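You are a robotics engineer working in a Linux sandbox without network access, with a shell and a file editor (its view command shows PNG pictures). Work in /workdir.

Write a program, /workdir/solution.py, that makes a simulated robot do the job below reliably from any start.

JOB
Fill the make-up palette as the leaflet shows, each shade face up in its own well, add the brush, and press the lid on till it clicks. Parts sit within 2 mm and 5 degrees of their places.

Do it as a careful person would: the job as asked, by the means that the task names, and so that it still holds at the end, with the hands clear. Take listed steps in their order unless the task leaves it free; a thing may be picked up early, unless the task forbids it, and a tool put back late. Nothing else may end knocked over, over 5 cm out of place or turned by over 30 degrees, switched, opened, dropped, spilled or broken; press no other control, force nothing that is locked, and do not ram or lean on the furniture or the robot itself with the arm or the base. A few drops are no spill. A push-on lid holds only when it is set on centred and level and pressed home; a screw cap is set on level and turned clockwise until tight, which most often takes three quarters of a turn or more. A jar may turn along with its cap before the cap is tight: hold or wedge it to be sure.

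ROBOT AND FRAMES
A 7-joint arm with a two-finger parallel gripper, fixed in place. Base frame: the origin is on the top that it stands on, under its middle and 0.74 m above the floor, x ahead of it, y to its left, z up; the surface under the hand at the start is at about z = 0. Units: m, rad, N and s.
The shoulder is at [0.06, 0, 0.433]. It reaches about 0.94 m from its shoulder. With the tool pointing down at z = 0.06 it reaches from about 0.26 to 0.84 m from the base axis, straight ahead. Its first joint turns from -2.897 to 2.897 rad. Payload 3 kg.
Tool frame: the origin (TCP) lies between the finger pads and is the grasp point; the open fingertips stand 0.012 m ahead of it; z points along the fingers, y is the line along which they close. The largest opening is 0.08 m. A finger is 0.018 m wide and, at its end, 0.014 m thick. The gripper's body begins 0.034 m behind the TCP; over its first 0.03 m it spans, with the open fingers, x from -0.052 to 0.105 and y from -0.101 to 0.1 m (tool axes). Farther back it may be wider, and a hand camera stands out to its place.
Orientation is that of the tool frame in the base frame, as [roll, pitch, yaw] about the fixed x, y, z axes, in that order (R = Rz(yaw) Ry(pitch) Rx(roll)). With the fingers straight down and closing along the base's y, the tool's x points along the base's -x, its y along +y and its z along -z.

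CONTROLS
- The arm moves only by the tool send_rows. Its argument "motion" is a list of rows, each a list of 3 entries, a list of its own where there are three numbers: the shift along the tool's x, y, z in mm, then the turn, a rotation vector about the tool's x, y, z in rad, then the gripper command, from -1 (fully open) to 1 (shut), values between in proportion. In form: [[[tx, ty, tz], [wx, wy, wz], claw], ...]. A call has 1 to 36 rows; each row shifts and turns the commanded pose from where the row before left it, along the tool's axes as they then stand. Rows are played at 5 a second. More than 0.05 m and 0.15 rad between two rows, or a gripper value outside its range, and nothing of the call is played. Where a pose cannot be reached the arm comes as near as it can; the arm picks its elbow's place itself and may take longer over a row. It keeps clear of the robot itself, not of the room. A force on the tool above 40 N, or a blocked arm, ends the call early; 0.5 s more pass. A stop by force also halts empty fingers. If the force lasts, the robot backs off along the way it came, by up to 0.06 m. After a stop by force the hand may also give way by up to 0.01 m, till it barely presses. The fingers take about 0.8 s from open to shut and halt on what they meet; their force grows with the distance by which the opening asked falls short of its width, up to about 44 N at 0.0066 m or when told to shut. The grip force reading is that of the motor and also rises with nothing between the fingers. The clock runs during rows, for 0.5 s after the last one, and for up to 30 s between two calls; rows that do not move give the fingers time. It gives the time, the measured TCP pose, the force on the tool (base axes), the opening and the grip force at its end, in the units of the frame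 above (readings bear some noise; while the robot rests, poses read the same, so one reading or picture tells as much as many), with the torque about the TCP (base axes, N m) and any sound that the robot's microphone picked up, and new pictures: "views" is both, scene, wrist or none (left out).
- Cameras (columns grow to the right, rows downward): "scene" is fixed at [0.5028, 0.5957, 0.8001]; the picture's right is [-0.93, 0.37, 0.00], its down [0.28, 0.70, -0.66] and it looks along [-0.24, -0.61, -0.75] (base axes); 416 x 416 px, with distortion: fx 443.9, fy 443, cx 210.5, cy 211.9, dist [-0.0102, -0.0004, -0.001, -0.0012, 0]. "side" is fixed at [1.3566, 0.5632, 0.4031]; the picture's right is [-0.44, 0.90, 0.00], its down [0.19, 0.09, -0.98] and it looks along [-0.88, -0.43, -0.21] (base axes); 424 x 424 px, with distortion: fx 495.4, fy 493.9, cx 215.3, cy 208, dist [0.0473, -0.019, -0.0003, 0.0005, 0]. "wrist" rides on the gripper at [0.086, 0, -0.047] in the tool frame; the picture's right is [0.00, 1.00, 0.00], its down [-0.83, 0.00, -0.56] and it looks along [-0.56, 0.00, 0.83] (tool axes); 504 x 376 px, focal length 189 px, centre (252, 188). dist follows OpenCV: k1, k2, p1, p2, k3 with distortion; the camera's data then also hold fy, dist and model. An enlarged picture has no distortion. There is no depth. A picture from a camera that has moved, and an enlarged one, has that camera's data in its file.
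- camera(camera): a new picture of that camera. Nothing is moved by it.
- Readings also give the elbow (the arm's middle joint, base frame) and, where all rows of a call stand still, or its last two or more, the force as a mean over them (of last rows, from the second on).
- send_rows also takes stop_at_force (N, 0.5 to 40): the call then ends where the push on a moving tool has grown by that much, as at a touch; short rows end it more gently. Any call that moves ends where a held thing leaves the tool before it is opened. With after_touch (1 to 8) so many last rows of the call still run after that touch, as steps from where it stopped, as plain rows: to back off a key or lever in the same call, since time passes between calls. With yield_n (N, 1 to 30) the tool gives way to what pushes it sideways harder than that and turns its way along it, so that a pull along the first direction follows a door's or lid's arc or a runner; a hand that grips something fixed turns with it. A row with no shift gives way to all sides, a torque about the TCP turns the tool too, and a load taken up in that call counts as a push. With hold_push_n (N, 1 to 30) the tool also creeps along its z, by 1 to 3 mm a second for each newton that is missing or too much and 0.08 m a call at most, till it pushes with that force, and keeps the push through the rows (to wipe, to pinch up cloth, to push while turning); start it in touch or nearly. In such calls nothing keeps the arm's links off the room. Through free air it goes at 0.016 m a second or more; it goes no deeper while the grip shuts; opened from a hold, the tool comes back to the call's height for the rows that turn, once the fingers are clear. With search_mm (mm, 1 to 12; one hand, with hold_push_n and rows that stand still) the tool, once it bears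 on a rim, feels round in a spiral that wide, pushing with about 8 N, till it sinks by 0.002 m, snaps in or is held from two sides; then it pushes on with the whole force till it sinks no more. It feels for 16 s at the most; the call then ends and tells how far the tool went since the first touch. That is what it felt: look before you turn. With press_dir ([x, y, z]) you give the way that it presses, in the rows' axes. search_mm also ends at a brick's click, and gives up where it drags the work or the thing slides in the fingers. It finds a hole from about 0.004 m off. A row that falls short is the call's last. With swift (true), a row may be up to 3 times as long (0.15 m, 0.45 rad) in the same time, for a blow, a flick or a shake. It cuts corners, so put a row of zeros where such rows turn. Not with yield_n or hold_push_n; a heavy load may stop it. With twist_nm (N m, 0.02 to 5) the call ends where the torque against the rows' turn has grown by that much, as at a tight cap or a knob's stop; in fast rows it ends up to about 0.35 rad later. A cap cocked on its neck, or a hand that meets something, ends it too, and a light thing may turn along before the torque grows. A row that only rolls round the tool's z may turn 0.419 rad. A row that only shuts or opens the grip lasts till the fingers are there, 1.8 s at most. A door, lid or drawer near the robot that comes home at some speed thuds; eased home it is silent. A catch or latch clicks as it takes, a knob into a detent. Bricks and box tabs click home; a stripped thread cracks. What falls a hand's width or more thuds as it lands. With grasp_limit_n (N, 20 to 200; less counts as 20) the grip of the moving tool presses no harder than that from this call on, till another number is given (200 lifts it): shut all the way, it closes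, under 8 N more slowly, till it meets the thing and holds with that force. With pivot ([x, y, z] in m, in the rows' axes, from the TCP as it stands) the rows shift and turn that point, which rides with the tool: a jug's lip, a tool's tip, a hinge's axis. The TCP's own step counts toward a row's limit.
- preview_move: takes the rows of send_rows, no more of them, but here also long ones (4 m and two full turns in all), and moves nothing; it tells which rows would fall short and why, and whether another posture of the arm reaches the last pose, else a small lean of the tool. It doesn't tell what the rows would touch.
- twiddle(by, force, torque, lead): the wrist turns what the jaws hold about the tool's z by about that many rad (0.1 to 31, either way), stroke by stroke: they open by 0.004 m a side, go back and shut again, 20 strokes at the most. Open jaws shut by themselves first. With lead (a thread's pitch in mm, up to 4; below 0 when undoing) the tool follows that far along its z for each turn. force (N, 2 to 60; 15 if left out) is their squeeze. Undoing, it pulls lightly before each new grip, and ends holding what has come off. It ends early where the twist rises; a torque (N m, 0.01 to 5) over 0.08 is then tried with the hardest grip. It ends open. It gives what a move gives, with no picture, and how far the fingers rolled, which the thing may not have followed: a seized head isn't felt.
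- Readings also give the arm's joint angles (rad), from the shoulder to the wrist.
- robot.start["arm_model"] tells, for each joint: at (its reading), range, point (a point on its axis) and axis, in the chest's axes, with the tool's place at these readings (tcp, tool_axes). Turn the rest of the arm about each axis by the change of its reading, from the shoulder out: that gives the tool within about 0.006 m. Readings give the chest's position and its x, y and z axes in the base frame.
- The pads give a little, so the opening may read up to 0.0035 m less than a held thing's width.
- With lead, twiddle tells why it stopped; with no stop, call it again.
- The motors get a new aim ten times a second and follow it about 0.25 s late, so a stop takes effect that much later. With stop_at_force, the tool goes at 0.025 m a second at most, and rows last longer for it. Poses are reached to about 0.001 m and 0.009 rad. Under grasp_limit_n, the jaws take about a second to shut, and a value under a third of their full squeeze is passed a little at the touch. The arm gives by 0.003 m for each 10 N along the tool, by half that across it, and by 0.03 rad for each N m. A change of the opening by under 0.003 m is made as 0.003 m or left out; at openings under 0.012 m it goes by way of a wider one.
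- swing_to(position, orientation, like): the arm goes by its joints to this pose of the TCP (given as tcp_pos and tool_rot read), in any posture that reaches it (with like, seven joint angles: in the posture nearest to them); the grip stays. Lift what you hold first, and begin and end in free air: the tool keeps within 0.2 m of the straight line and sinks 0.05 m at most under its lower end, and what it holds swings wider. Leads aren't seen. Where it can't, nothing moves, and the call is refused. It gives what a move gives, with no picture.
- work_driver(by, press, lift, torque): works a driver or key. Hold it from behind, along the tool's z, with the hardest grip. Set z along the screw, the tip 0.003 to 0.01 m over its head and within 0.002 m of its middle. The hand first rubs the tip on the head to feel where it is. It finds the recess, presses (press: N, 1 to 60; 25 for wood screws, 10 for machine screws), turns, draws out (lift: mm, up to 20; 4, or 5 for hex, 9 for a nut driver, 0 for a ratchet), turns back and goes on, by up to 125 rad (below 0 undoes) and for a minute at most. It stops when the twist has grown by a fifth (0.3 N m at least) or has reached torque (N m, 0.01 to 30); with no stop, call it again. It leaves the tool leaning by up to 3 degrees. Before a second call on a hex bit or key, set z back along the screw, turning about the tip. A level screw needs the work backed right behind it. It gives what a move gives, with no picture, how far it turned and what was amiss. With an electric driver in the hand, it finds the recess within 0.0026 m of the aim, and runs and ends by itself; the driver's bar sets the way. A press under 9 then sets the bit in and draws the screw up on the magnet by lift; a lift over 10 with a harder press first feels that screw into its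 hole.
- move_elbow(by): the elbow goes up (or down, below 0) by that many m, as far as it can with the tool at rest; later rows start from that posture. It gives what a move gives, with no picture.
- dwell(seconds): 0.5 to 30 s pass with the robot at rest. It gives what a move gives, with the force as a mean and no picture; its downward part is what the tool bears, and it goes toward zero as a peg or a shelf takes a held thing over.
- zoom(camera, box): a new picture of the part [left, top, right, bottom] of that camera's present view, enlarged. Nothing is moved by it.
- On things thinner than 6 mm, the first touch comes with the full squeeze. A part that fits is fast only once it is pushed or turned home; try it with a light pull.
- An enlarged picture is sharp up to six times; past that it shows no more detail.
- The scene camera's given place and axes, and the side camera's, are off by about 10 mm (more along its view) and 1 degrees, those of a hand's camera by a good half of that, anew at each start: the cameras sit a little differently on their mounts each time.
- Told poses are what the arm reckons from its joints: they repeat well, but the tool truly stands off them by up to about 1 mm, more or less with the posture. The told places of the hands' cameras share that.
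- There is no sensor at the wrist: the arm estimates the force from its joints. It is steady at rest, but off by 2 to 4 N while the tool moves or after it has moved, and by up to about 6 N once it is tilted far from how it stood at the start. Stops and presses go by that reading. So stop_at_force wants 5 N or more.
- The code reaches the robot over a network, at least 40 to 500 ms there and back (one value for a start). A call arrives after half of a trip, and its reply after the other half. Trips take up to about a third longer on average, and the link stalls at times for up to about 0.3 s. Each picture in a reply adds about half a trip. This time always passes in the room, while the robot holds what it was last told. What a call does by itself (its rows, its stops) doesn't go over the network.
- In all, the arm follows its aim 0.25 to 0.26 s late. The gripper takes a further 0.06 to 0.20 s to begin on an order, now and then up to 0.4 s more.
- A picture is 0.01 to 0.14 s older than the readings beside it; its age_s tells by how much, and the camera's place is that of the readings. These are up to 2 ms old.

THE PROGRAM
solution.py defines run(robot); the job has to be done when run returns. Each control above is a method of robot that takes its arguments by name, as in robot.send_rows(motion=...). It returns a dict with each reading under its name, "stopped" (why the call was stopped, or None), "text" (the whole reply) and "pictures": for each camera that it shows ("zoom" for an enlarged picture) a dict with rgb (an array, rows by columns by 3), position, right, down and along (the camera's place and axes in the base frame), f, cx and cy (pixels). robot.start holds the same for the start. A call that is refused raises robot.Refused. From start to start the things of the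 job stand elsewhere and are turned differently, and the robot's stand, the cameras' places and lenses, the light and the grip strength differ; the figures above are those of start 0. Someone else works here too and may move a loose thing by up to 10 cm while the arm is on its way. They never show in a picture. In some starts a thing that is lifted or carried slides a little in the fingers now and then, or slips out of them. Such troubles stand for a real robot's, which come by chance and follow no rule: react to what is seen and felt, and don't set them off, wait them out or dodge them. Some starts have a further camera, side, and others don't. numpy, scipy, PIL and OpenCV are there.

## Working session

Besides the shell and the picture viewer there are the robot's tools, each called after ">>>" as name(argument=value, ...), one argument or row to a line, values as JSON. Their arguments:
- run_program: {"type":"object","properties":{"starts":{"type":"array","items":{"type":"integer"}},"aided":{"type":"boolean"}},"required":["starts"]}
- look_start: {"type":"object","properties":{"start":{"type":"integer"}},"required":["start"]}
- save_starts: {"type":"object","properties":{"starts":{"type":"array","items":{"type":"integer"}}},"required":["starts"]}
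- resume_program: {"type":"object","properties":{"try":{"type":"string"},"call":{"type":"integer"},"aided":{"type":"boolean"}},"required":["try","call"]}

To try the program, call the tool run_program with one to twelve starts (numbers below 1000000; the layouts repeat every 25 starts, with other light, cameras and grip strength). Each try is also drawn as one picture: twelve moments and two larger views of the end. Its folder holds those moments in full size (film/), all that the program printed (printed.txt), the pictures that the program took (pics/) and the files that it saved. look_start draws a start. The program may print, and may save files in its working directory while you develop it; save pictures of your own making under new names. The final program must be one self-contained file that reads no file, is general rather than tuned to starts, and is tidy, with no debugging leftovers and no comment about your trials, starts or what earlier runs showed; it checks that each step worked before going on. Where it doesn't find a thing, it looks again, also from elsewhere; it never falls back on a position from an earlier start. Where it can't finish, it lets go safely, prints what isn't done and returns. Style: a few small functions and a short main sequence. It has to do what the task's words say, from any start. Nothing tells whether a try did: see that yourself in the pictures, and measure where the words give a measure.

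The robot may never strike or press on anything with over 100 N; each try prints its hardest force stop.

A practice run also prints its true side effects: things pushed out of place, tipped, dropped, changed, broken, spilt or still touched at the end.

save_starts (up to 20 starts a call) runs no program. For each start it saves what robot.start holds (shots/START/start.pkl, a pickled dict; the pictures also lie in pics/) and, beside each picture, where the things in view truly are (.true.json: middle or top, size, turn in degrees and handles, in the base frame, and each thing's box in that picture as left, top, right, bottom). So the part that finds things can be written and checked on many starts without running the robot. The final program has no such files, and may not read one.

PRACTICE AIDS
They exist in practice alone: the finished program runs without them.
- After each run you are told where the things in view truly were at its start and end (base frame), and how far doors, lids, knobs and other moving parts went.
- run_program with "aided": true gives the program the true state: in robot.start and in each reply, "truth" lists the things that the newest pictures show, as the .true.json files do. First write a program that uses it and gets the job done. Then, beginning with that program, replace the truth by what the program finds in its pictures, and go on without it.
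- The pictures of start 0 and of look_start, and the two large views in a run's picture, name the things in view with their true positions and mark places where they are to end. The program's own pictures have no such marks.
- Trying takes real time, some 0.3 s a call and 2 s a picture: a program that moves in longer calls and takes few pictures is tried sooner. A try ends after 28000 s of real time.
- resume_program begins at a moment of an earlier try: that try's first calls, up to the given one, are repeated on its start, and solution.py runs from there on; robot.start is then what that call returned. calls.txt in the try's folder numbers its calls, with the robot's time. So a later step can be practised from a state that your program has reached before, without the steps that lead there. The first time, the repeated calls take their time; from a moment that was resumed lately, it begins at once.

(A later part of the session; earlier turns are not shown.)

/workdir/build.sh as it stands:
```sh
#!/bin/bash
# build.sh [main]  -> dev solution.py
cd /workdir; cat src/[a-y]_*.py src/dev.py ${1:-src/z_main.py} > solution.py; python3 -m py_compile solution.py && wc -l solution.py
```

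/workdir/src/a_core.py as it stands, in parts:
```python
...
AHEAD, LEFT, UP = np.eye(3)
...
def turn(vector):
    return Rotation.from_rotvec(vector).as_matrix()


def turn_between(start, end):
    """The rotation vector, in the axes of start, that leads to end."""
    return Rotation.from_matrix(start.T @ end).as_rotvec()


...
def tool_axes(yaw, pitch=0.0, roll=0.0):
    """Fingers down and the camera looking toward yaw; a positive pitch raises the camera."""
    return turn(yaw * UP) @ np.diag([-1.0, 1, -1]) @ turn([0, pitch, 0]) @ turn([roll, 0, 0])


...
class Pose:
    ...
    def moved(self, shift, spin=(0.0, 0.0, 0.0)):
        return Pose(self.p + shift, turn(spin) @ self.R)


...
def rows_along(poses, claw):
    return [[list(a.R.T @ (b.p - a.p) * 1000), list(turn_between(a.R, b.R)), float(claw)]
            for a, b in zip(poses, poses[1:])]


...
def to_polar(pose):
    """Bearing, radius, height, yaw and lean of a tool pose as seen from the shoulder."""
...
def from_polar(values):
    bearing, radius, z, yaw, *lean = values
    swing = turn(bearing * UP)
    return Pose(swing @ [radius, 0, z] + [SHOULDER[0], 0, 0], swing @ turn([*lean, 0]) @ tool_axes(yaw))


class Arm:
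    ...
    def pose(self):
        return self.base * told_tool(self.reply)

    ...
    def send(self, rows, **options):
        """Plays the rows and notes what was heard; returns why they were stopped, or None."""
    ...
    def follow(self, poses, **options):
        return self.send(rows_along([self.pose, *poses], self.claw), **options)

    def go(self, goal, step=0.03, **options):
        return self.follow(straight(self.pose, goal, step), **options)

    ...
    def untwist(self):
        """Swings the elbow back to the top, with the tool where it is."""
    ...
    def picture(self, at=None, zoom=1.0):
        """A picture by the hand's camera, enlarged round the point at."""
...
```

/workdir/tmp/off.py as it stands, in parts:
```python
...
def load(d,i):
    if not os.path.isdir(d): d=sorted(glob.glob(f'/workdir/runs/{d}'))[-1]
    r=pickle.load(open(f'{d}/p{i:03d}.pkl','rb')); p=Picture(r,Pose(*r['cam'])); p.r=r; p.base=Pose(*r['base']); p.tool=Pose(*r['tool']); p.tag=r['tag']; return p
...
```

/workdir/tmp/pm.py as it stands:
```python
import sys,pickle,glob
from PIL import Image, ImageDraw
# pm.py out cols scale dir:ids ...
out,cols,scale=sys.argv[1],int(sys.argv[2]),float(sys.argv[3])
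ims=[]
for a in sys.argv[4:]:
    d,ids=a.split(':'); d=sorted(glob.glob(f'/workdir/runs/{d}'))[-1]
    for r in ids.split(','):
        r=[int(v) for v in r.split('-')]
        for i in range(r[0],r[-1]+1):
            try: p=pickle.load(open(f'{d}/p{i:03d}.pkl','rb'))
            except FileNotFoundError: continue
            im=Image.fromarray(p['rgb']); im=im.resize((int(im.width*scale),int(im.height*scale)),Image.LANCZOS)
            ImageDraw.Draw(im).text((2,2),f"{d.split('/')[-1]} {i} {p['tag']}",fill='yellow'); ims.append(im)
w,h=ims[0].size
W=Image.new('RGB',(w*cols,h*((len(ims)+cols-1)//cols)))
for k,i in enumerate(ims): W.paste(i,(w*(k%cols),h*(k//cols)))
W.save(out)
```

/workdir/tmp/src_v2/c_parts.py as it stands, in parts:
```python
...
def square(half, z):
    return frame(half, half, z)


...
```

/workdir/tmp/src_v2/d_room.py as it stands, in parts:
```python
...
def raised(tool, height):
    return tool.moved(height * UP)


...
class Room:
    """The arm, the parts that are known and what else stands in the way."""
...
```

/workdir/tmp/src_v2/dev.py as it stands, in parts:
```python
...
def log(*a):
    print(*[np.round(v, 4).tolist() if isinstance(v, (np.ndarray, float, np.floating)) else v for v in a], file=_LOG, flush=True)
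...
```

View /workdir/runs/017_start2/film.png

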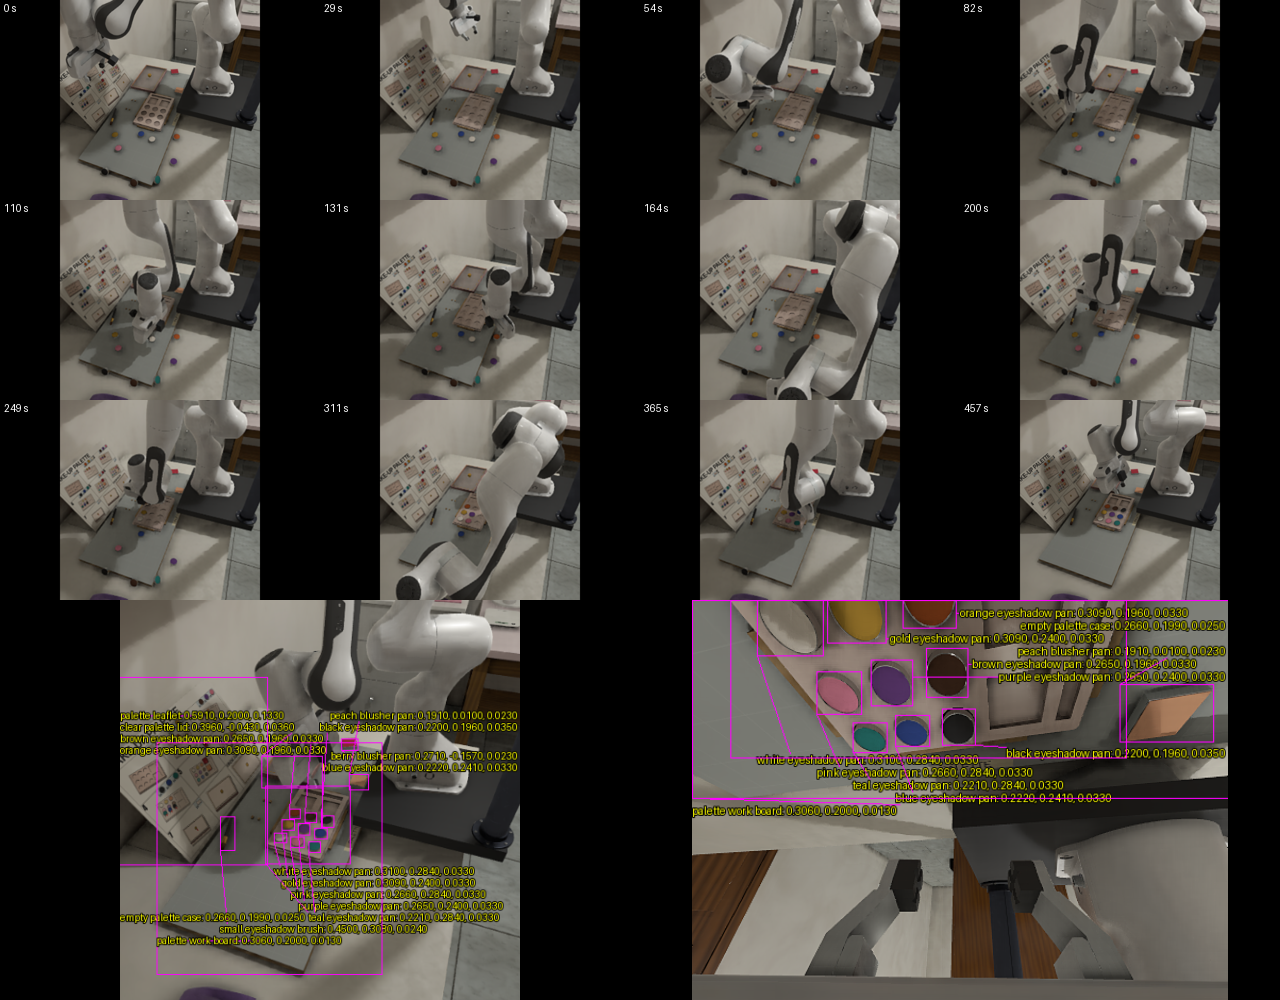

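```bash
cd /workdir; ls shots/2/pics runs/017_start2/pics | head -20; python3 - <<'E'
from PIL import Image
import glob,json
fs=sorted(glob.glob('shots/2/pics/*.png'))+['runs/017_start2/film/00_0s.png']
ims=[Image.open(f).convert('RGB') for f in fs]; ims=[i.resize((int(i.width*500/i.height),500)) for i in ims]
W=Image.new('RGB',(sum(i.width for i in ims),500)); x=0
for i in ims: W.paste(i,(x,0)); x+=i.width
W.save('tmp/m.png'); print(fs)
for f in glob.glob('shots/2/pics/*.json'):
    if 'true' not in f: print(f,json.load(open(f)))
E
```

```text
runs/017_start2/pics:
000_scene.json
000_scene.png
000_side.json
000_side.png
000_wrist.json
000_wrist.png
003_wrist.json
003_wrist.png
007_zoom.json
007_zoom.png
010_zoom.json
010_zoom.png
014_zoom.json
014_zoom.png
019_zoom.json
019_zoom.png
023_zoom.json
023_zoom.png
026_zoom.json
['shots/2/pics/000_scene.png', 'shots/2/pics/000_side.png', 'shots/2/pics/000_wrist.png', 'runs/017_start2/film/00_0s.png']
shots/2/pics/000_wrist.json {'position': [0.345, 0.3568, 0.3899], 'right': [-0.0007, 1.0, -0.0006], 'down': [0.8283, 0.0009, 0.5603], 'along': [0.5603, -0.0002, -0.8283], 'f': 188.6, 'cx': 252.0, 'cy': 188.0, 'age_s': 0.017}
shots/2/pics/000_scene.json {'position': [-0.0244, 0.845, 0.7723], 'right': [-0.9362, -0.3514, 0.0], 'down': [-0.2483, 0.6614, -0.7077], 'along': [0.2487, -0.6626, -0.7065], 'f': 412.1, 'cx': 210.5, 'cy': 211.9, 'fy': 411.3, 'dist': [-0.0102, -0.0004, -0.001, -0.0012, 0], 'model': 'radial', 'age_s': 0.029}
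shots/2/pics/000_side.json {'position': [0.5262, -0.5756, 0.4632], 'right': [0.8979, 0.4402, 0.0], 'down': [0.1814, -0.3699, -0.9112], 'along': [-0.4011, 0.8182, -0.412], 'f': 393.0, 'cx': 215.3, 'cy': 208.0, 'fy': 391.8, 'dist': [0.0473, -0.019, -0.0003, 0.0005, 0], 'model': 'radial', 'age_s': 0.051}
```

View /workdir/tmp/m.png

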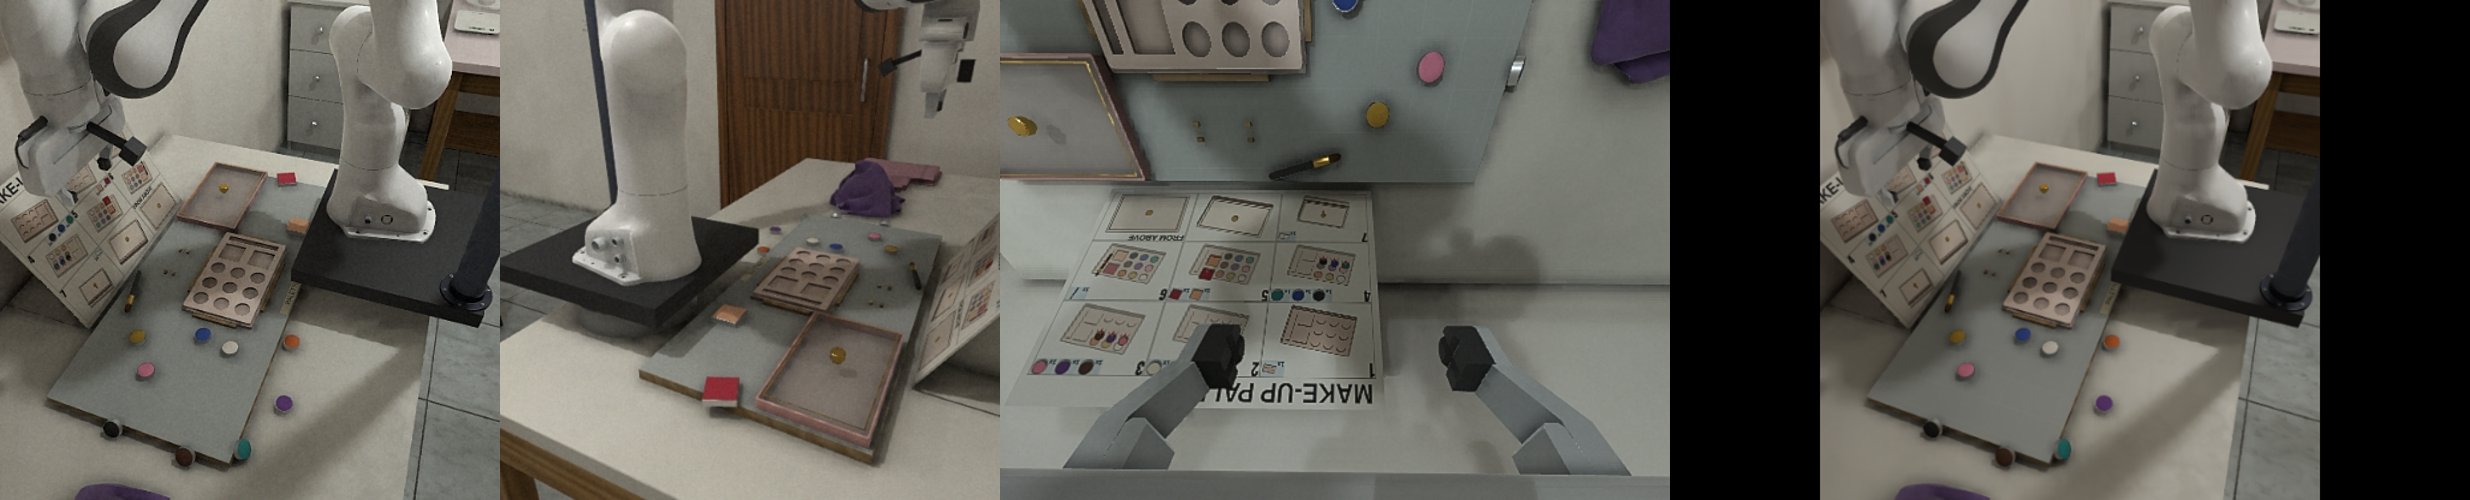

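```bash
cd /workdir; cat > tmp/main6.py <<'E'

def run(robot):
    room = Room(robot); arm = room.arm
    arm.go(arm.pose.moved(0.04 * UP)); log(arm.reply["text"][:400])
    route = arm.route(from_polar([0, 0.36, 0.36, 0, 0, 0.4]), 0.34)
    for r in rows_along([arm.pose, *route], -1): log(np.array(r[0]), np.array(r[1]))
    arm.follow(route); log(arm.reply["text"][:900])
    rng = np.random.default_rng(0)
    res = {}
    for k in range(48):
        mode = k % 4
        b, r, yaw = rng.uniform(0.2, 0.9), rng.uniform(0.26, 0.36), rng.uniform(-0.5, 2)
        tool = from_polar([b, r, 0.09, yaw, 0, 0])
        if arm.twisted: arm.untwist()
        arm.follow(arm.route(raised(tool, 0.03), 0.15))
        e = [arm.pose.p - raised(tool, 0.03).p]
        tool = tool.moved(np.r_[rng.normal(0, 0.0005, 2), 0])
        def step(h, size, **o):
            arm.go(raised(tool, h), size, **o); e.append(arm.pose.p - raised(tool, h).p)
        if mode == 0:
            step(0.014, 0.008, stop_at_force=12); step(0.006, 0.004, stop_at_force=12); step(0, 0.0015, stop_at_force=7)
        if mode == 1:
            step(0.014, 0.008, stop_at_force=12); step(0.006, 0.004, stop_at_force=12)
            arm.send(rows_along([raised(tool, h) for h in (0.006, 0.0045, 0.003, 0.0015, 0)], arm.claw), stop_at_force=7); e.append(arm.pose.p - tool.p)
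        if mode == 2:
            step(0.0045, 0.008, stop_at_force=12)
            for _ in range(4):
                if np.hypot(*e[-1][:2]) < 0.0003: break
                step(0.0045, 0.004)
            arm.send(rows_along([raised(tool, h) for h in (0.0045, 0.003, 0.0015, 0)], arm.claw), stop_at_force=7); e.append(arm.pose.p - tool.p)
        if mode == 3:
            step(0.0045, 0.008, stop_at_force=12)
            for _ in range(4):
                if np.hypot(*e[-1][:2]) < 0.0003: break
                step(0.0045, 0.004)
            arm.send(rows_along([raised(tool, h) for h in (0.0045, 0)], arm.claw), stop_at_force=7); e.append(arm.pose.p - tool.p)
        log(mode, np.round(np.array(e) * 1e3, 1), np.round(turn_between(arm.pose.R, tool.R), 3))
        res.setdefault(mode, []).append(e[-1] * 1e3)
    for m, v in res.items(): log(m, np.sqrt(np.mean(np.square(v), 0)), np.mean(v, 0))
E
./build.sh tmp/main6.py
```

```text
1506 solution.py
```

>>> run_program(
  starts=[2],
)

```text
start 2: the program ran to its end; ended at 347 s after 228 calls; force stops 1, the hardest at 40 N; side effects: none; picture: runs/018_start2/film.png
truly, at the start (base frame, m): white eyeshadow pan middle [0.212, 0.372, 0.024], turned -78.0 degrees; gold eyeshadow pan middle [0.384, 0.407, 0.024], turned 127.0 degrees; orange eyeshadow pan middle [0.114, 0.31, 0.006], turned 12.0 degrees; pink eyeshadow pan middle [0.334, 0.465, 0.024], turned 37.0 degrees; purple eyeshadow pan middle [0.089, 0.436, 0.006], turned 90.0 degrees; brown eyeshadow pan middle [0.206, 0.576, 0.014], turned 174.0 degrees; teal eyeshadow pan middle [0.126, 0.536, 0.015], turned -142.0 degrees; blue eyeshadow pan middle [0.271, 0.362, 0.024], turned 55.0 degrees; black eyeshadow pan middle [0.337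, 0.574, 0.015], turned -132.0 degrees; berry blusher pan middle [0.271, -0.157, 0.023], turned -66.0 degrees; peach blusher pan middle [0.191, 0.01, 0.023], turned -89.0 degrees; small eyeshadow brush middle [0.451, 0.308, 0.024], turned 106.0 degrees; clear palette lid middle [0.396, -0.043, 0.036], turned -90.0 degrees; palette leaflet middle [0.591, 0.2, 0.133], turned -90.0 degrees; palette work board middle [0.306, 0.2, 0.013], turned -90.0 degrees; empty palette case middle [0.266, 0.2, 0.025], turned -90.0 degrees
truly, at the end (base frame, m): white eyeshadow pan middle [0.212, 0.372, 0.024], turned -78.0 degrees; gold eyeshadow pan middle [0.384, 0.407, 0.024], turned 127.0 degrees; orange eyeshadow pan middle [0.114, 0.31, 0.006], turned 12.0 degrees; pink eyeshadow pan middle [0.334, 0.465, 0.024], turned 37.0 degrees; purple eyeshadow pan middle [0.089, 0.436, 0.006], turned 90.0 degrees; brown eyeshadow pan middle [0.206, 0.576, 0.014], turned 174.0 degrees; teal eyeshadow pan middle [0.126, 0.536, 0.015], turned -142.0 degrees; blue eyeshadow pan middle [0.271, 0.362, 0.024], turned 55.0 degrees; black eyeshadow pan middle [0.337, 0.574, 0.015], turned -132.0 degrees; berry blusher pan middle [0.271, -0.157, 0.023], turned -66.0 degrees; peach blusher pan middle [0.191, 0.01, 0.023], turned -89.0 degrees; small eyeshadow brush middle [0.451, 0.308, 0.024], turned 106.0 degrees; clear palette lid middle [0.396, -0.043, 0.036], turned -90.0 degrees; empty palette case middle [0.266, 0.2, 0.025], turned -90.0 degrees; palette work board middle [0.306, 0.2, 0.013], turned -90.0 degrees; palette leaflet middle [0.591, 0.2, 0.133], turned -90.0 degrees
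```

```bash
cd /workdir; cut -c1-220 runs/018_start2/log.txt | grep -v "untwist\|  ->"
```

```text
t: 0.9
tcp_pos: [0.4307, 0.3568, 0.382]
tool_rot: [3.141, 0.0, -3.141]
contact_force: [-0.5, -0.2, 0.6]
torque: [-0.1, -0.13, -0.07]
opening: 0.08
gripper_force: 0.2
joint angles: [0.757, -0.042, 0.009, 2.253, 0.0, 0.93, 0.766]
elbow: [0.1099, 0.0481, 0.7522]
joints allow a turn about the tool's z of: [1.222, -4.363]
chest position: [-0.0001, 0.0, 0.4329]
chest axes: [[1.0, 0.0, 0.0], [0.0, 1.0, 0
[-13.1415, -35.6905, 1.9788] [0.0234, 0.0279, 0.0001]
[-10.0897, -35.6932, 2.5334] [0.0194, 0.031, -0.0]
[-7.12, -35.4364, 3.0821] [0.0151, 0.0337, -0.0002]
[-4.254, -34.9332, 3.6241] [0.0105, 0.0359, -0.0005]
[-1.5114, -34.1982, 4.1588] [0.0057, 0.0376, -0.0009]
[1.0893, -33.2477, 4.6854] [0.0008, 0.0389, -0.0013]
[3.5318, -32.0993, 5.2033] [-0.0043, 0.0396, -0.0019]
[5.8015, -30.772, 5.7118] [-0.0094, 0.0398, -0.0025]
[7.8859, -29.2855, 6.2102] [-0.0145, 0.0395, -0.0032]
[9.7743, -27.6605, 6.698] [-0.0196, 0.0386, -0.004]
[11.4584, -25.9183, 7.1744] [-0.0246, 0.0373, -0.0049]
      ! stopped in row 4: the force on the tool passed its limit at 40 N (the readings are from after the stop); the commanded pose is now the measured one None
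t: 2.2
tcp_pos: [0.4514, 0.2906, 0.3774]
tool_rot: [-3.101, -0.056, -3.14]
contact_force: [-0.2, -0.3, 1.5]
torque: [-0.02, -0.21, 0.0]
opening: 0.08
gripper_force: 0.1
joint angles: [0.689, -0.079, -0.051, 2.295, -0.003, 0.995, 0.637]
elbow: [0.107, 0.0329, 0.7551]
joints allow a turn about the tool's z of: [1.396, -4.189]
the wrist leant on something, up to 20 N
chest position: [-0.0001, 0.0, 0.4329]
chest axes: [[1.0, 0.0, 0.0], [0.0, 1.0, 0.0], [0.0, 0.0, 1.0]]
stops so far: 1, the hardest at 40 N
stopped in row 4: the force on the tool passed its limit at 40 N (the readings are from after the stop); the commanded pose is now the measured one
0 [[0.5, 1.6, -0.2], [0.2, -0.9, -0.8], [0.2, 0.3, 0.2], [0.1, 0.2, 0.8]] [-0.002, 0.005, 0.006]
1 [[1.0, -0.2, -0.2], [-0.1, -0.3, -0.2], [0.1, 0.2, 0.3], [-0.2, -0.0, -0.1]] [-0.002, 0.002, 0.003]
2 [[-0.5, 0.0, 0.5], [0.6, -0.3, 0.0], [-0.6, 0.3, -0.8], [-0.3, 0.2, 0.6], [0.5, -0.2, 0.2], [0.6, -0.2, 0.2], [0.2, 0.0, -0.4]] [0.006, -0.002, -0.002]
3 [[-0.2, -0.1, 0.7], [0.3, 1.0, -0.6], [-0.0, -0.2, 0.5], [0.1, -0.5, 0.6]] [-0.002, 0.0, 0.002]
0 [[-0.7, 0.1, -0.6], [-0.1, 0.0, 0.3], [0.6, 0.0, -0.3], [0.4, 0.2, 0.3]] [-0.004, -0.001, -0.004]
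1 [[-0.8, -0.3, -0.1], [0.2, -0.2, -0.7], [0.1, -0.1, 0.4], [0.2, 0.0, 0.4]] [-0.001, -0.003, 0.002]
2 [[0.1, -0.1, 0.4], [0.2, 0.2, 0.2], [0.2, 0.5, 0.1]] [-0.001, 0.001, -0.001]
3 [[-0.0, 0.1, -0.5], [-0.5, -0.1, 0.1], [0.4, 0.1, 0.0], [0.5, 0.2, 0.1], [-0.7, -0.1, -0.1], [0.5, -0.1, -0.4], [0.3, -0.4, 0.1]] [0.002, 0.002, -0.003]
0 [[-0.4, 0.3, 1.1], [-0.2, -0.2, -1.2], [0.4, 0.6, 0.4], [0.1, 0.2, 0.1]] [-0.002, -0.0, -0.001]
1 [[-0.8, -0.6, -0.3], [0.8, -0.7, -0.6], [-0.1, 0.4, 0.7], [-0.5, 0.3, 0.7]] [-0.006, 0.002, 0.002]
2 [[0.9, 0.4, 0.1], [-0.8, -0.2, -0.5], [0.0, 0.2, -0.5], [0.3, 0.4, -0.1]] [0.002, 0.001, -0.001]
3 [[0.8, -0.1, 0.4], [-0.4, 0.2, -0.5], [-0.7, 0.3, -0.6], [0.3, -0.5, 0.5], [0.6, -0.1, 0.0], [0.5, -0.1, -0.5], [0.4, 0.2, 0.2]] [-0.001, -0.002, 0.002]
0 [[-0.3, 0.6, -0.2], [0.1, -0.3, 0.6], [-0.1, 0.2, -0.4], [0.1, -0.2, -0.6]] [0.002, -0.007, 0.007]
1 [[0.2, -0.7, 0.9], [-0.6, 0.9, -0.4], [0.4, 0.1, -0.2], [0.3, 0.1, 0.2]] [0.005, 0.002, 0.003]
2 [[-0.3, -0.6, -0.3], [0.5, -0.4, 0.2], [0.5, -0.4, 0.3], [-0.3, 0.1, 0.0], [-0.7, 0.5, 0.0], [0.7, -0.2, 0.0], [0.7, -0.3, -0.4]] [-0.006, -0.003, 0.001]
3 [[0.0, 0.1, 1.1], [0.3, -0.8, -1.5], [-0.2, 0.3, 0.5], [-0.2, 0.5, 0.4], [-0.1, 0.7, -0.6], [0.3, -1.1, -0.1], [0.2, -0.6, 0.1]] [0.001, 0.002, -0.004]
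0 [[0.8, 0.2, 0.6], [-0.3, -0.3, -0.8], [-0.2, -0.3, 0.2], [0.4, 1.0, 0.3]] [-0.001, 0.002, -0.001]
1 [[-0.3, -0.3, 0.4], [-0.5, 0.1, -0.4], [0.5, 0.2, -0.6], [0.8, 0.3, 0.2]] [0.002, 0.005, -0.0]
2 [[-0.0, -0.5, -0.3], [-0.4, 0.6, -0.2], [-0.4, -0.5, 0.2], [0.6, 0.1, -0.1], [-0.8, 0.5, 0.0], [0.4, 0.3, -0.1], [0.5, -0.1, -0.2]] [-0.002, -0.003, -0.003]
3 [[-0.2, -0.1, 0.8], [0.1, -0.1, -0.9], [-0.2, -0.2, -0.6]] [-0.004, 0.005, -0.0]
0 [[0.7, 0.3, 0.0], [-0.7, -0.3, 0.0], [-0.1, 0.6, -0.1], [0.2, -0.1, 0.4]] [-0.006, 0.003, -0.003]
1 [[-0.0, 0.3, -0.1], [0.3, -0.5, 0.3], [-0.6, -0.4, -0.3], [-0.5, -0.4, -0.5]] [0.001, 0.002, 0.005]
2 [[0.3, 1.0, 0.9], [0.1, 0.0, -1.1], [-0.5, -0.2, -0.4]] [0.004, 0.003, -0.001]
3 [[0.4, 0.2, 0.2], [-0.5, -0.3, -0.4], [0.3, -0.3, 0.3], [0.4, -0.1, 0.4], [-1.0, 0.8, -0.6], [0.5, -0.6, 0.4], [0.9, -0.1, 0.4]] [-0.001, -0.002, 0.0]
0 [[-0.7, -1.0, 0.1], [-0.3, -0.8, -0.2], [-0.5, 0.6, -0.1], [0.1, 0.4, 0.5]] [0.004, 0.001, 0.001]
1 [[-0.3, -0.2, 0.6], [0.1, -0.1, -0.8], [-0.2, -0.0, 0.0], [-0.3, 0.3, 0.2]] [0.001, -0.004, 0.001]
2 [[-0.5, -0.1, 0.1], [0.0, -0.4, -0.2], [-0.1, 0.3, -0.4], [0.1, 0.7, 0.1]] [0.002, -0.005, 0.002]
3 [[0.4, -1.4, -0.1], [-0.6, 0.2, -0.1], [0.3, 0.6, -0.2], [-0.1, -0.2, -0.3], [-0.2, -0.4, -0.6]] [0.001, -0.002, -0.0]
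0 [[0.0, -0.3, 0.9], [0.2, -0.6, -0.8], [-0.4, 0.1, 0.1], [-0.4, 0.4, 0.4]] [0.002, -0.005, -0.004]
1 [[0.3, -0.6, 0.3], [-0.3, 0.0, 0.0], [-0.2, 0.0, -0.6], [0.5, 0.1, -0.2]] [0.0, -0.005, -0.001]
2 [[-0.1, -0.7, -0.5], [-0.2, 0.2, -0.1], [-0.2, 0.2, -0.2]] [-0.002, -0.003, -0.0]
3 [[1.0, 0.2, 0.4], [-0.4, 0.3, -0.9], [-0.3, 0.0, 0.1], [-0.5, -0.2, -0.1]] [-0.001, -0.0, -0.002]
0 [[0.3, 0.2, 0.4], [-0.5, 0.1, -0.4], [0.3, 0.4, 0.7], [0.4, 0.3, -0.2]] [0.001, 0.003, 0.003]
1 [[-0.7, 0.2, -0.2], [0.6, -0.6, 0.6], [0.2, -0.4, -0.6], [-0.6, -0.4, -0.9]] [0.006, -0.002, 0.002]
2 [[0.2, -0.5, 0.4], [0.2, 0.5, -0.4], [0.1, 0.5, -0.3], [-0.8, 0.1, 0.4], [0.7, -0.7, -0.6], [0.1, 0.6, 0.5], [0.3, 0.3, 0.2]] [0.0, -0.0, 0.001]
3 [[-1.0, 0.4, -0.6], [0.4, -0.4, 0.9], [0.1, 0.6, -0.4], [0.2, 0.5, -0.4], [0.4, -0.5, 0.5], [-0.8, 0.1, 0.4], [-0.2, 0.2, 0.5]] [0.001, 0.0, -0.004]
0 [[0.1, -0.7, -1.1], [0.3, 0.9, 0.3], [-0.4, -0.4, -0.1], [-0.0, -0.5, -0.3]] [-0.0, 0.002, 0.002]
1 [[0.6, 1.8, -0.2], [0.4, -0.3, -0.6], [-0.5, -0.7, 0.1], [-0.2, -0.3, 0.2]] [0.0, 0.003, 0.001]
2 [[0.3, 0.0, 0.5], [-0.2, 0.0, -0.2], [-0.4, 0.3, -0.6]] [-0.002, 0.002, 0.0]
3 [[1.2, -0.6, -0.3], [-0.6, 0.6, 1.0], [-0.5, -0.1, -0.8], [0.3, 0.3, 0.6], [-0.1, -0.5, 0.4], [0.4, 0.2, -0.1], [0.3, -0.2, -0.7]] [-0.002, -0.002, 0.002]
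0 [[0.3, 0.1, 0.4], [-0.3, -0.2, -1.0], [-0.1, 0.4, 0.5], [0.0, -0.0, 0.1]] [0.001, 0.0, -0.0]
1 [[-0.0, -0.8, 0.6], [-1.1, 0.1, -0.5], [0.7, 0.6, 0.5], [0.6, 0.5, 0.3]] [0.002, -0.002, -0.003]
2 [[-0.2, 0.6, -0.2], [-0.0, -0.8, 0.5], [-0.3, 0.3, 0.4], [0.8, 0.7, -0.5], [-1.0, -0.7, 0.4], [0.8, -0.0, -0.5], [0.7, -0.2, 0.4]] [0.004, 0.003, 0.002]
3 [[0.2, 0.1, -0.5], [-0.5, 0.2, -0.4], [0.2, 0.6, -0.4], [-0.2, -0.6, 0.5], [0.6, -0.4, -0.4], [-0.8, 0.2, 0.7], [-0.8, 0.3, 0.1]] [0.002, -0.005, 0.001]
0 [[1.0, -0.3, -0.4], [-0.8, -0.2, 0.3], [-0.2, 0.6, -0.1], [0.3, 0.3, -0.1]] [-0.004, -0.0, -0.0]
1 [[0.7, -0.1, -0.1], [-0.8, -0.1, 0.3], [0.0, -0.6, -0.5], [0.0, -0.1, 0.0]] [-0.002, 0.002, -0.004]
2 [[0.1, 0.3, -0.2], [0.1, -0.2, -0.3], [-0.3, -0.4, -0.2]] [-0.002, 0.0, 0.005]
3 [[0.1, 0.9, 0.5], [-0.4, -0.2, -0.6], [0.5, 0.1, 0.7], [-0.4, 0.1, -0.7], [-0.1, -0.8, 0.3], [0.6, 0.4, 0.3], [0.3, 0.6, 0.4]] [-0.0, 0.004, -0.003]
0 [0.251, 0.3971, 0.399] [0.1389, 0.1846, 0.1417]
1 [0.4495, 0.2785, 0.4093] [0.0134, 0.0431, 0.0417]
2 [0.4143, 0.3435, 0.3149] [0.1251, 0.0977, -0.1417]
3 [0.441, 0.3668, 0.4301] [0.0479, -0.0974, 0.0333]
```

```bash
cd /workdir; cat > tmp/main7.py <<'E'

def run(robot):
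    room = Room(robot); arm = room.arm
    b0, r0, z0, *_ = to_polar(arm.pose)
    arm.go(from_polar([b0, 0.36, 0.27, to_polar(arm.pose)[3], 0, 0]))
    for b in (-0.9, 0, 0.9):
        tool = Pose(turn(b * UP) @ [0.42, 0, 0.33] + [0.06, 0, 0], tool_axes(b, 1.25))
        mid = Pose(turn(b * UP) @ [0.36, 0, 0.3] + [0.06, 0, 0], tool_axes(b, 0.5))
        arm.follow(arm.route(mid, 0.28)); arm.go(tool)
        log(arm.reply["text"][-300:])
        arm.picture()
        arm.go(mid)
E
./build.sh tmp/main7.py
```

```text
1479 solution.py
```

>>> run_program(
  starts=[2,0,1],
)

```text
start 2: the program ran to its end; ended at 21 s after 13 calls; force stops 1, the hardest at 40 N; side effects: none; picture: runs/019_start2/film.png
truly, at the start (base frame, m): white eyeshadow pan middle [0.212, 0.372, 0.024], turned -78.0 degrees; gold eyeshadow pan middle [0.384, 0.407, 0.024], turned 127.0 degrees; orange eyeshadow pan middle [0.114, 0.31, 0.006], turned 12.0 degrees; pink eyeshadow pan middle [0.334, 0.465, 0.024], turned 37.0 degrees; purple eyeshadow pan middle [0.089, 0.436, 0.006], turned 90.0 degrees; brown eyeshadow pan middle [0.206, 0.576, 0.014], turned 174.0 degrees; teal eyeshadow pan middle [0.126, 0.536, 0.015], turned -142.0 degrees; blue eyeshadow pan middle [0.271, 0.362, 0.024], turned 55.0 degrees; black eyeshadow pan middle [0.337, 0.574, 0.015], turned -132.0 degrees; berry blusher pan middle [0.271, -0.157, 0.023], turned -66.0 degrees; peach blusher pan middle [0.191, 0.01, 0.023], turned -89.0 degrees; small eyeshadow brush middle [0.451, 0.308, 0.024], turned 106.0 degrees; clear palette lid middle [0.396, -0.043, 0.036], turned -90.0 degrees; palette leaflet middle [0.591, 0.2, 0.133], turned -90.0 degrees; palette work board middle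 [0.306, 0.2, 0.013], turned -90.0 degrees; empty palette case middle [0.266, 0.2, 0.025], turned -90.0 degrees
truly, at the end (base frame, m): white eyeshadow pan middle [0.212, 0.372, 0.024], turned -78.0 degrees; gold eyeshadow pan middle [0.384, 0.407, 0.024], turned 127.0 degrees; orange eyeshadow pan middle [0.114, 0.31, 0.006], turned 12.0 degrees; pink eyeshadow pan middle [0.334, 0.465, 0.024], turned 37.0 degrees; purple eyeshadow pan middle [0.089, 0.436, 0.006], turned 90.0 degrees; brown eyeshadow pan middle [0.206, 0.576, 0.014], turned 174.0 degrees; teal eyeshadow pan middle [0.126, 0.536, 0.015], turned -142.0 degrees; blue eyeshadow pan middle [0.271, 0.362, 0.024], turned 55.0 degrees; black eyeshadow pan middle [0.337, 0.574, 0.015], turned -132.0 degrees; berry blusher pan middle [0.271, -0.157, 0.023], turned -66.0 degrees; peach blusher pan middle [0.191, 0.01, 0.023], turned -89.0 degrees; small eyeshadow brush middle [0.451, 0.308, 0.024], turned 106.0 degrees; clear palette lid middle [0.396, -0.043, 0.036], turned -90.0 degrees; empty palette case middle [0.266, 0.2, 0.025], turned -90.0 degrees; palette work board middle [0.306, 0.2, 0.013], turned -90.0 degrees; palette leaflet middle [0.591, 0.2, 0.133], turned -90.0 degrees

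start 0: the program ran to its end; ended at 26 s after 13 calls; force stops 0; side effects: none; picture: runs/019_start0/film.png
truly, at the start (base frame, m): white eyeshadow pan middle [0.447, 0.25, 0.024], turned 131.0 degrees; gold eyeshadow pan middle [0.485, -0.027, 0.024], turned 139.0 degrees; orange eyeshadow pan middle [0.256, 0.12, 0.006], turned -126.0 degrees; pink eyeshadow pan middle [0.501, 0.115, 0.024], turned 178.0 degrees; purple eyeshadow pan middle [0.398, 0.224, 0.014], turned -144.0 degrees; brown eyeshadow pan middle [0.21, 0.052, 0.006], turned -156.0 degrees; teal eyeshadow pan middle [0.452, 0.176, 0.024], turned -177.0 degrees; blue eyeshadow pan middle [0.532, 0.182, 0.024], turned 114.0 degrees; black eyeshadow pan middle [0.567, 0.007, 0.024], turned -105.0 degrees; berry blusher pan middle [0.05, -0.22, 0.023], turned -137.0 degrees; peach blusher pan middle [0.107, -0.163, 0.023], turned -134.0 degrees; small eyeshadow brush middle [0.447, -0.168, 0.024], turned -128.0 degrees; clear palette lid middle [0.214, -0.346, 0.036], turned -135.0 degrees; palette leaflet middle [0.524, -0.311, 0.133], turned -135.0 degrees; palette work board middle [0.322, -0.11, 0.013], turned -135.0 degrees; empty palette case middle [0.294, -0.082, 0.025], turned -135.0 degrees
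truly, at the end (base frame, m): white eyeshadow pan middle [0.447, 0.25, 0.024], turned 131.0 degrees; gold eyeshadow pan middle [0.485, -0.027, 0.024], turned 139.0 degrees; orange eyeshadow pan middle [0.256, 0.12, 0.006], turned -126.0 degrees; pink eyeshadow pan middle [0.501, 0.115, 0.024], turned 178.0 degrees; purple eyeshadow pan middle [0.398, 0.224, 0.014], turned -144.0 degrees; brown eyeshadow pan middle [0.21, 0.052, 0.006], turned -156.0 degrees; teal eyeshadow pan middle [0.452, 0.176, 0.024], turned -177.0 degrees; blue eyeshadow pan middle [0.532, 0.182, 0.024], turned 114.0 degrees; black eyeshadow pan middle [0.567, 0.007, 0.024], turned -105.0 degrees; berry blusher pan middle [0.05, -0.22, 0.023], turned -137.0 degrees; peach blusher pan middle [0.107, -0.163, 0.023], turned -134.0 degrees; small eyeshadow brush middle [0.447, -0.168, 0.024], turned -128.0 degrees; clear palette lid middle [0.214, -0.346, 0.036], turned -135.0 degrees

start 1: the program ran to its end; ended at 20 s after 13 calls; force stops 0; side effects: none; picture: runs/019_start1/film.png
truly, at the start (base frame, m): white eyeshadow pan middle [0.664, -0.118, 0.006], turned 66.0 degrees; gold eyeshadow pan middle [0.601, -0.357, 0.024], turned 55.0 degrees; orange eyeshadow pan middle [0.494, -0.151, 0.024], turned 6.0 degrees; pink eyeshadow pan middle [0.729, -0.422, 0.024], turned -152.0 degrees; purple eyeshadow pan middle [0.611, -0.25, 0.024], turned 106.0 degrees; brown eyeshadow pan middle [0.575, -0.123, 0.014], turned -46.0 degrees; teal eyeshadow pan middle [0.467, -0.097, 0.006], turned -145.0 degrees; blue eyeshadow pan middle [0.694, -0.259, 0.024], turned 98.0 degrees; black eyeshadow pan middle [0.632, -0.423, 0.024], turned 159.0 degrees; berry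 blusher pan middle [0.13, -0.191, 0.023], turned 178.0 degrees; peach blusher pan middle [0.21, -0.191, 0.023], turned -179.0 degrees; small eyeshadow brush middle [0.509, -0.411, 0.024], turned 133.0 degrees; clear palette lid middle [0.157, -0.396, 0.036], turned 180.0 degrees; empty palette case middle [0.4, -0.266, 0.025], turned 180.0 degrees; palette work board middle [0.4, -0.306, 0.013], turned 180.0 degrees; palette leaflet middle [0.4, -0.591, 0.133], turned 180.0 degrees
truly, at the end (base frame, m): white eyeshadow pan middle [0.664, -0.118, 0.006], turned 66.0 degrees; gold eyeshadow pan middle [0.601, -0.357, 0.024], turned 55.0 degrees; orange eyeshadow pan middle [0.494, -0.151, 0.024], turned 6.0 degrees; pink eyeshadow pan middle [0.729, -0.422, 0.024], turned -152.0 degrees; purple eyeshadow pan middle [0.611, -0.25, 0.024], turned 106.0 degrees; brown eyeshadow pan middle [0.575, -0.123, 0.014], turned -46.0 degrees; teal eyeshadow pan middle [0.467, -0.097, 0.006], turned -145.0 degrees; blue eyeshadow pan middle [0.694, -0.259, 0.024], turned 98.0 degrees; black eyeshadow pan middle [0.632, -0.423, 0.024], turned 159.0 degrees; berry blusher pan middle [0.13, -0.191, 0.023], turned 178.0 degrees; peach blusher pan middle [0.21, -0.191, 0.023], turned -179.0 degrees; small eyeshadow brush middle [0.509, -0.411, 0.024], turned 133.0 degrees; clear palette lid middle [0.157, -0.396, 0.036], turned 180.0 degrees
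```

```bash
cd /workdir; grep -h "lean\| ! " runs/019*/log.txt; python3 tmp/pm.py tmp/m.png 3 1.0 019_start2:1-3 019_start0:1-3 019_start1:1-3
```

```text
      ! stopped in row 6: the arm was blocked (hand on something outside); the commanded pose is now the measured one None
      ! stopped in row 6: the force on the tool passed its limit at 40 N (the readings are from after the stop); the commanded pose is now the measured one None
```

View /workdir/tmp/m.png

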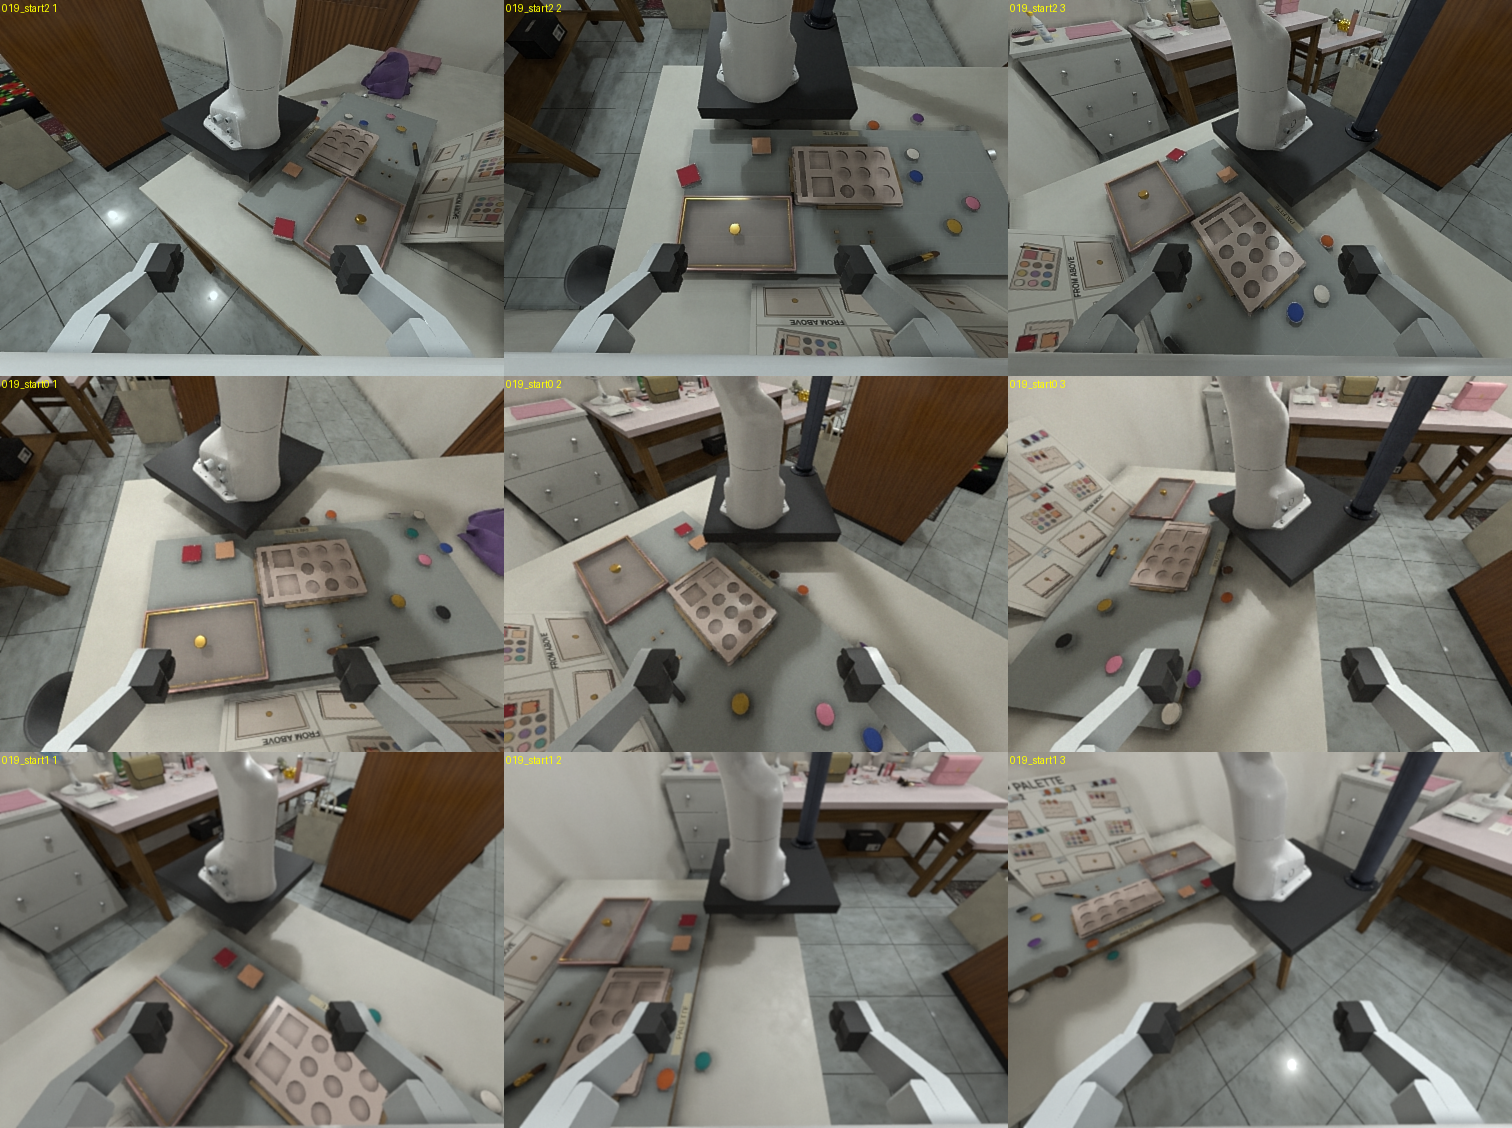

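```bash
cd /workdir; cat > tmp/main7.py <<'E'

def run(robot):
    room = Room(robot); arm = room.arm
    b0, r0, z0, *_ = to_polar(arm.pose)
    arm.go(from_polar([b0, 0.36, 0.27, to_polar(arm.pose)[3], 0, 0]))
    for b in (-0.8, 0, 0.8):
        tool = Pose(turn(b * UP) @ [0.43, 0, 0.33] + [0.06, 0, 0], tool_axes(b, -1.35))
        mid = Pose(turn(b * UP) @ [0.38, 0, 0.28] + [0.06, 0, 0], tool_axes(b, -0.4))
        arm.follow(arm.route(mid, 0.27)); arm.go(tool)
        log(arm.reply["text"][-300:])
        arm.picture()
        arm.go(mid)
E
./build.sh tmp/main7.py
```

```text
1479 solution.py
```

>>> run_program(
  starts=[2],
)

```text
start 2: the program ran to its end; ended at 25 s after 13 calls; force stops 0; side effects: none; picture: runs/020_start2/film.png
truly, at the start (base frame, m): white eyeshadow pan middle [0.212, 0.372, 0.024], turned -78.0 degrees; gold eyeshadow pan middle [0.384, 0.407, 0.024], turned 127.0 degrees; orange eyeshadow pan middle [0.114, 0.31, 0.006], turned 12.0 degrees; pink eyeshadow pan middle [0.334, 0.465, 0.024], turned 37.0 degrees; purple eyeshadow pan middle [0.089, 0.436, 0.006], turned 90.0 degrees; brown eyeshadow pan middle [0.206, 0.576, 0.014], turned 174.0 degrees; teal eyeshadow pan middle [0.126, 0.536, 0.015], turned -142.0 degrees; blue eyeshadow pan middle [0.271, 0.362, 0.024], turned 55.0 degrees; black eyeshadow pan middle [0.337, 0.574, 0.015], turned -132.0 degrees; berry blusher pan middle [0.271, -0.157, 0.023], turned -66.0 degrees; peach blusher pan middle [0.191, 0.01, 0.023], turned -89.0 degrees; small eyeshadow brush middle [0.451, 0.308, 0.024], turned 106.0 degrees; clear palette lid middle [0.396, -0.043, 0.036], turned -90.0 degrees; palette leaflet middle [0.591, 0.2, 0.133], turned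 -90.0 degrees; palette work board middle [0.306, 0.2, 0.013], turned -90.0 degrees; empty palette case middle [0.266, 0.2, 0.025], turned -90.0 degrees
truly, at the end (base frame, m): white eyeshadow pan middle [0.212, 0.372, 0.024], turned -78.0 degrees; gold eyeshadow pan middle [0.384, 0.407, 0.024], turned 127.0 degrees; orange eyeshadow pan middle [0.114, 0.31, 0.006], turned 12.0 degrees; pink eyeshadow pan middle [0.334, 0.465, 0.024], turned 37.0 degrees; purple eyeshadow pan middle [0.089, 0.436, 0.006], turned 90.0 degrees; brown eyeshadow pan middle [0.206, 0.576, 0.014], turned 174.0 degrees; teal eyeshadow pan middle [0.126, 0.536, 0.015], turned -142.0 degrees; blue eyeshadow pan middle [0.271, 0.362, 0.024], turned 55.0 degrees; black eyeshadow pan middle [0.337, 0.574, 0.015], turned -132.0 degrees; berry blusher pan middle [0.271, -0.157, 0.023], turned -66.0 degrees; peach blusher pan middle [0.191, 0.01, 0.023], turned -89.0 degrees; small eyeshadow brush middle [0.451, 0.308, 0.024], turned 106.0 degrees; clear palette lid middle [0.396, -0.043, 0.036], turned -90.0 degrees; empty palette case middle [0.266, 0.2, 0.025], turned -90.0 degrees; palette work board middle [0.306, 0.2, 0.013], turned -90.0 degrees; palette leaflet middle [0.591, 0.2, 0.133], turned -90.0 degrees
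```

```bash
cd /workdir; grep -h "lean\| ! " runs/020*/log.txt; python3 tmp/pm.py tmp/m.png 3 1.2 020_start2:1-3
```

```text
(no output)
```

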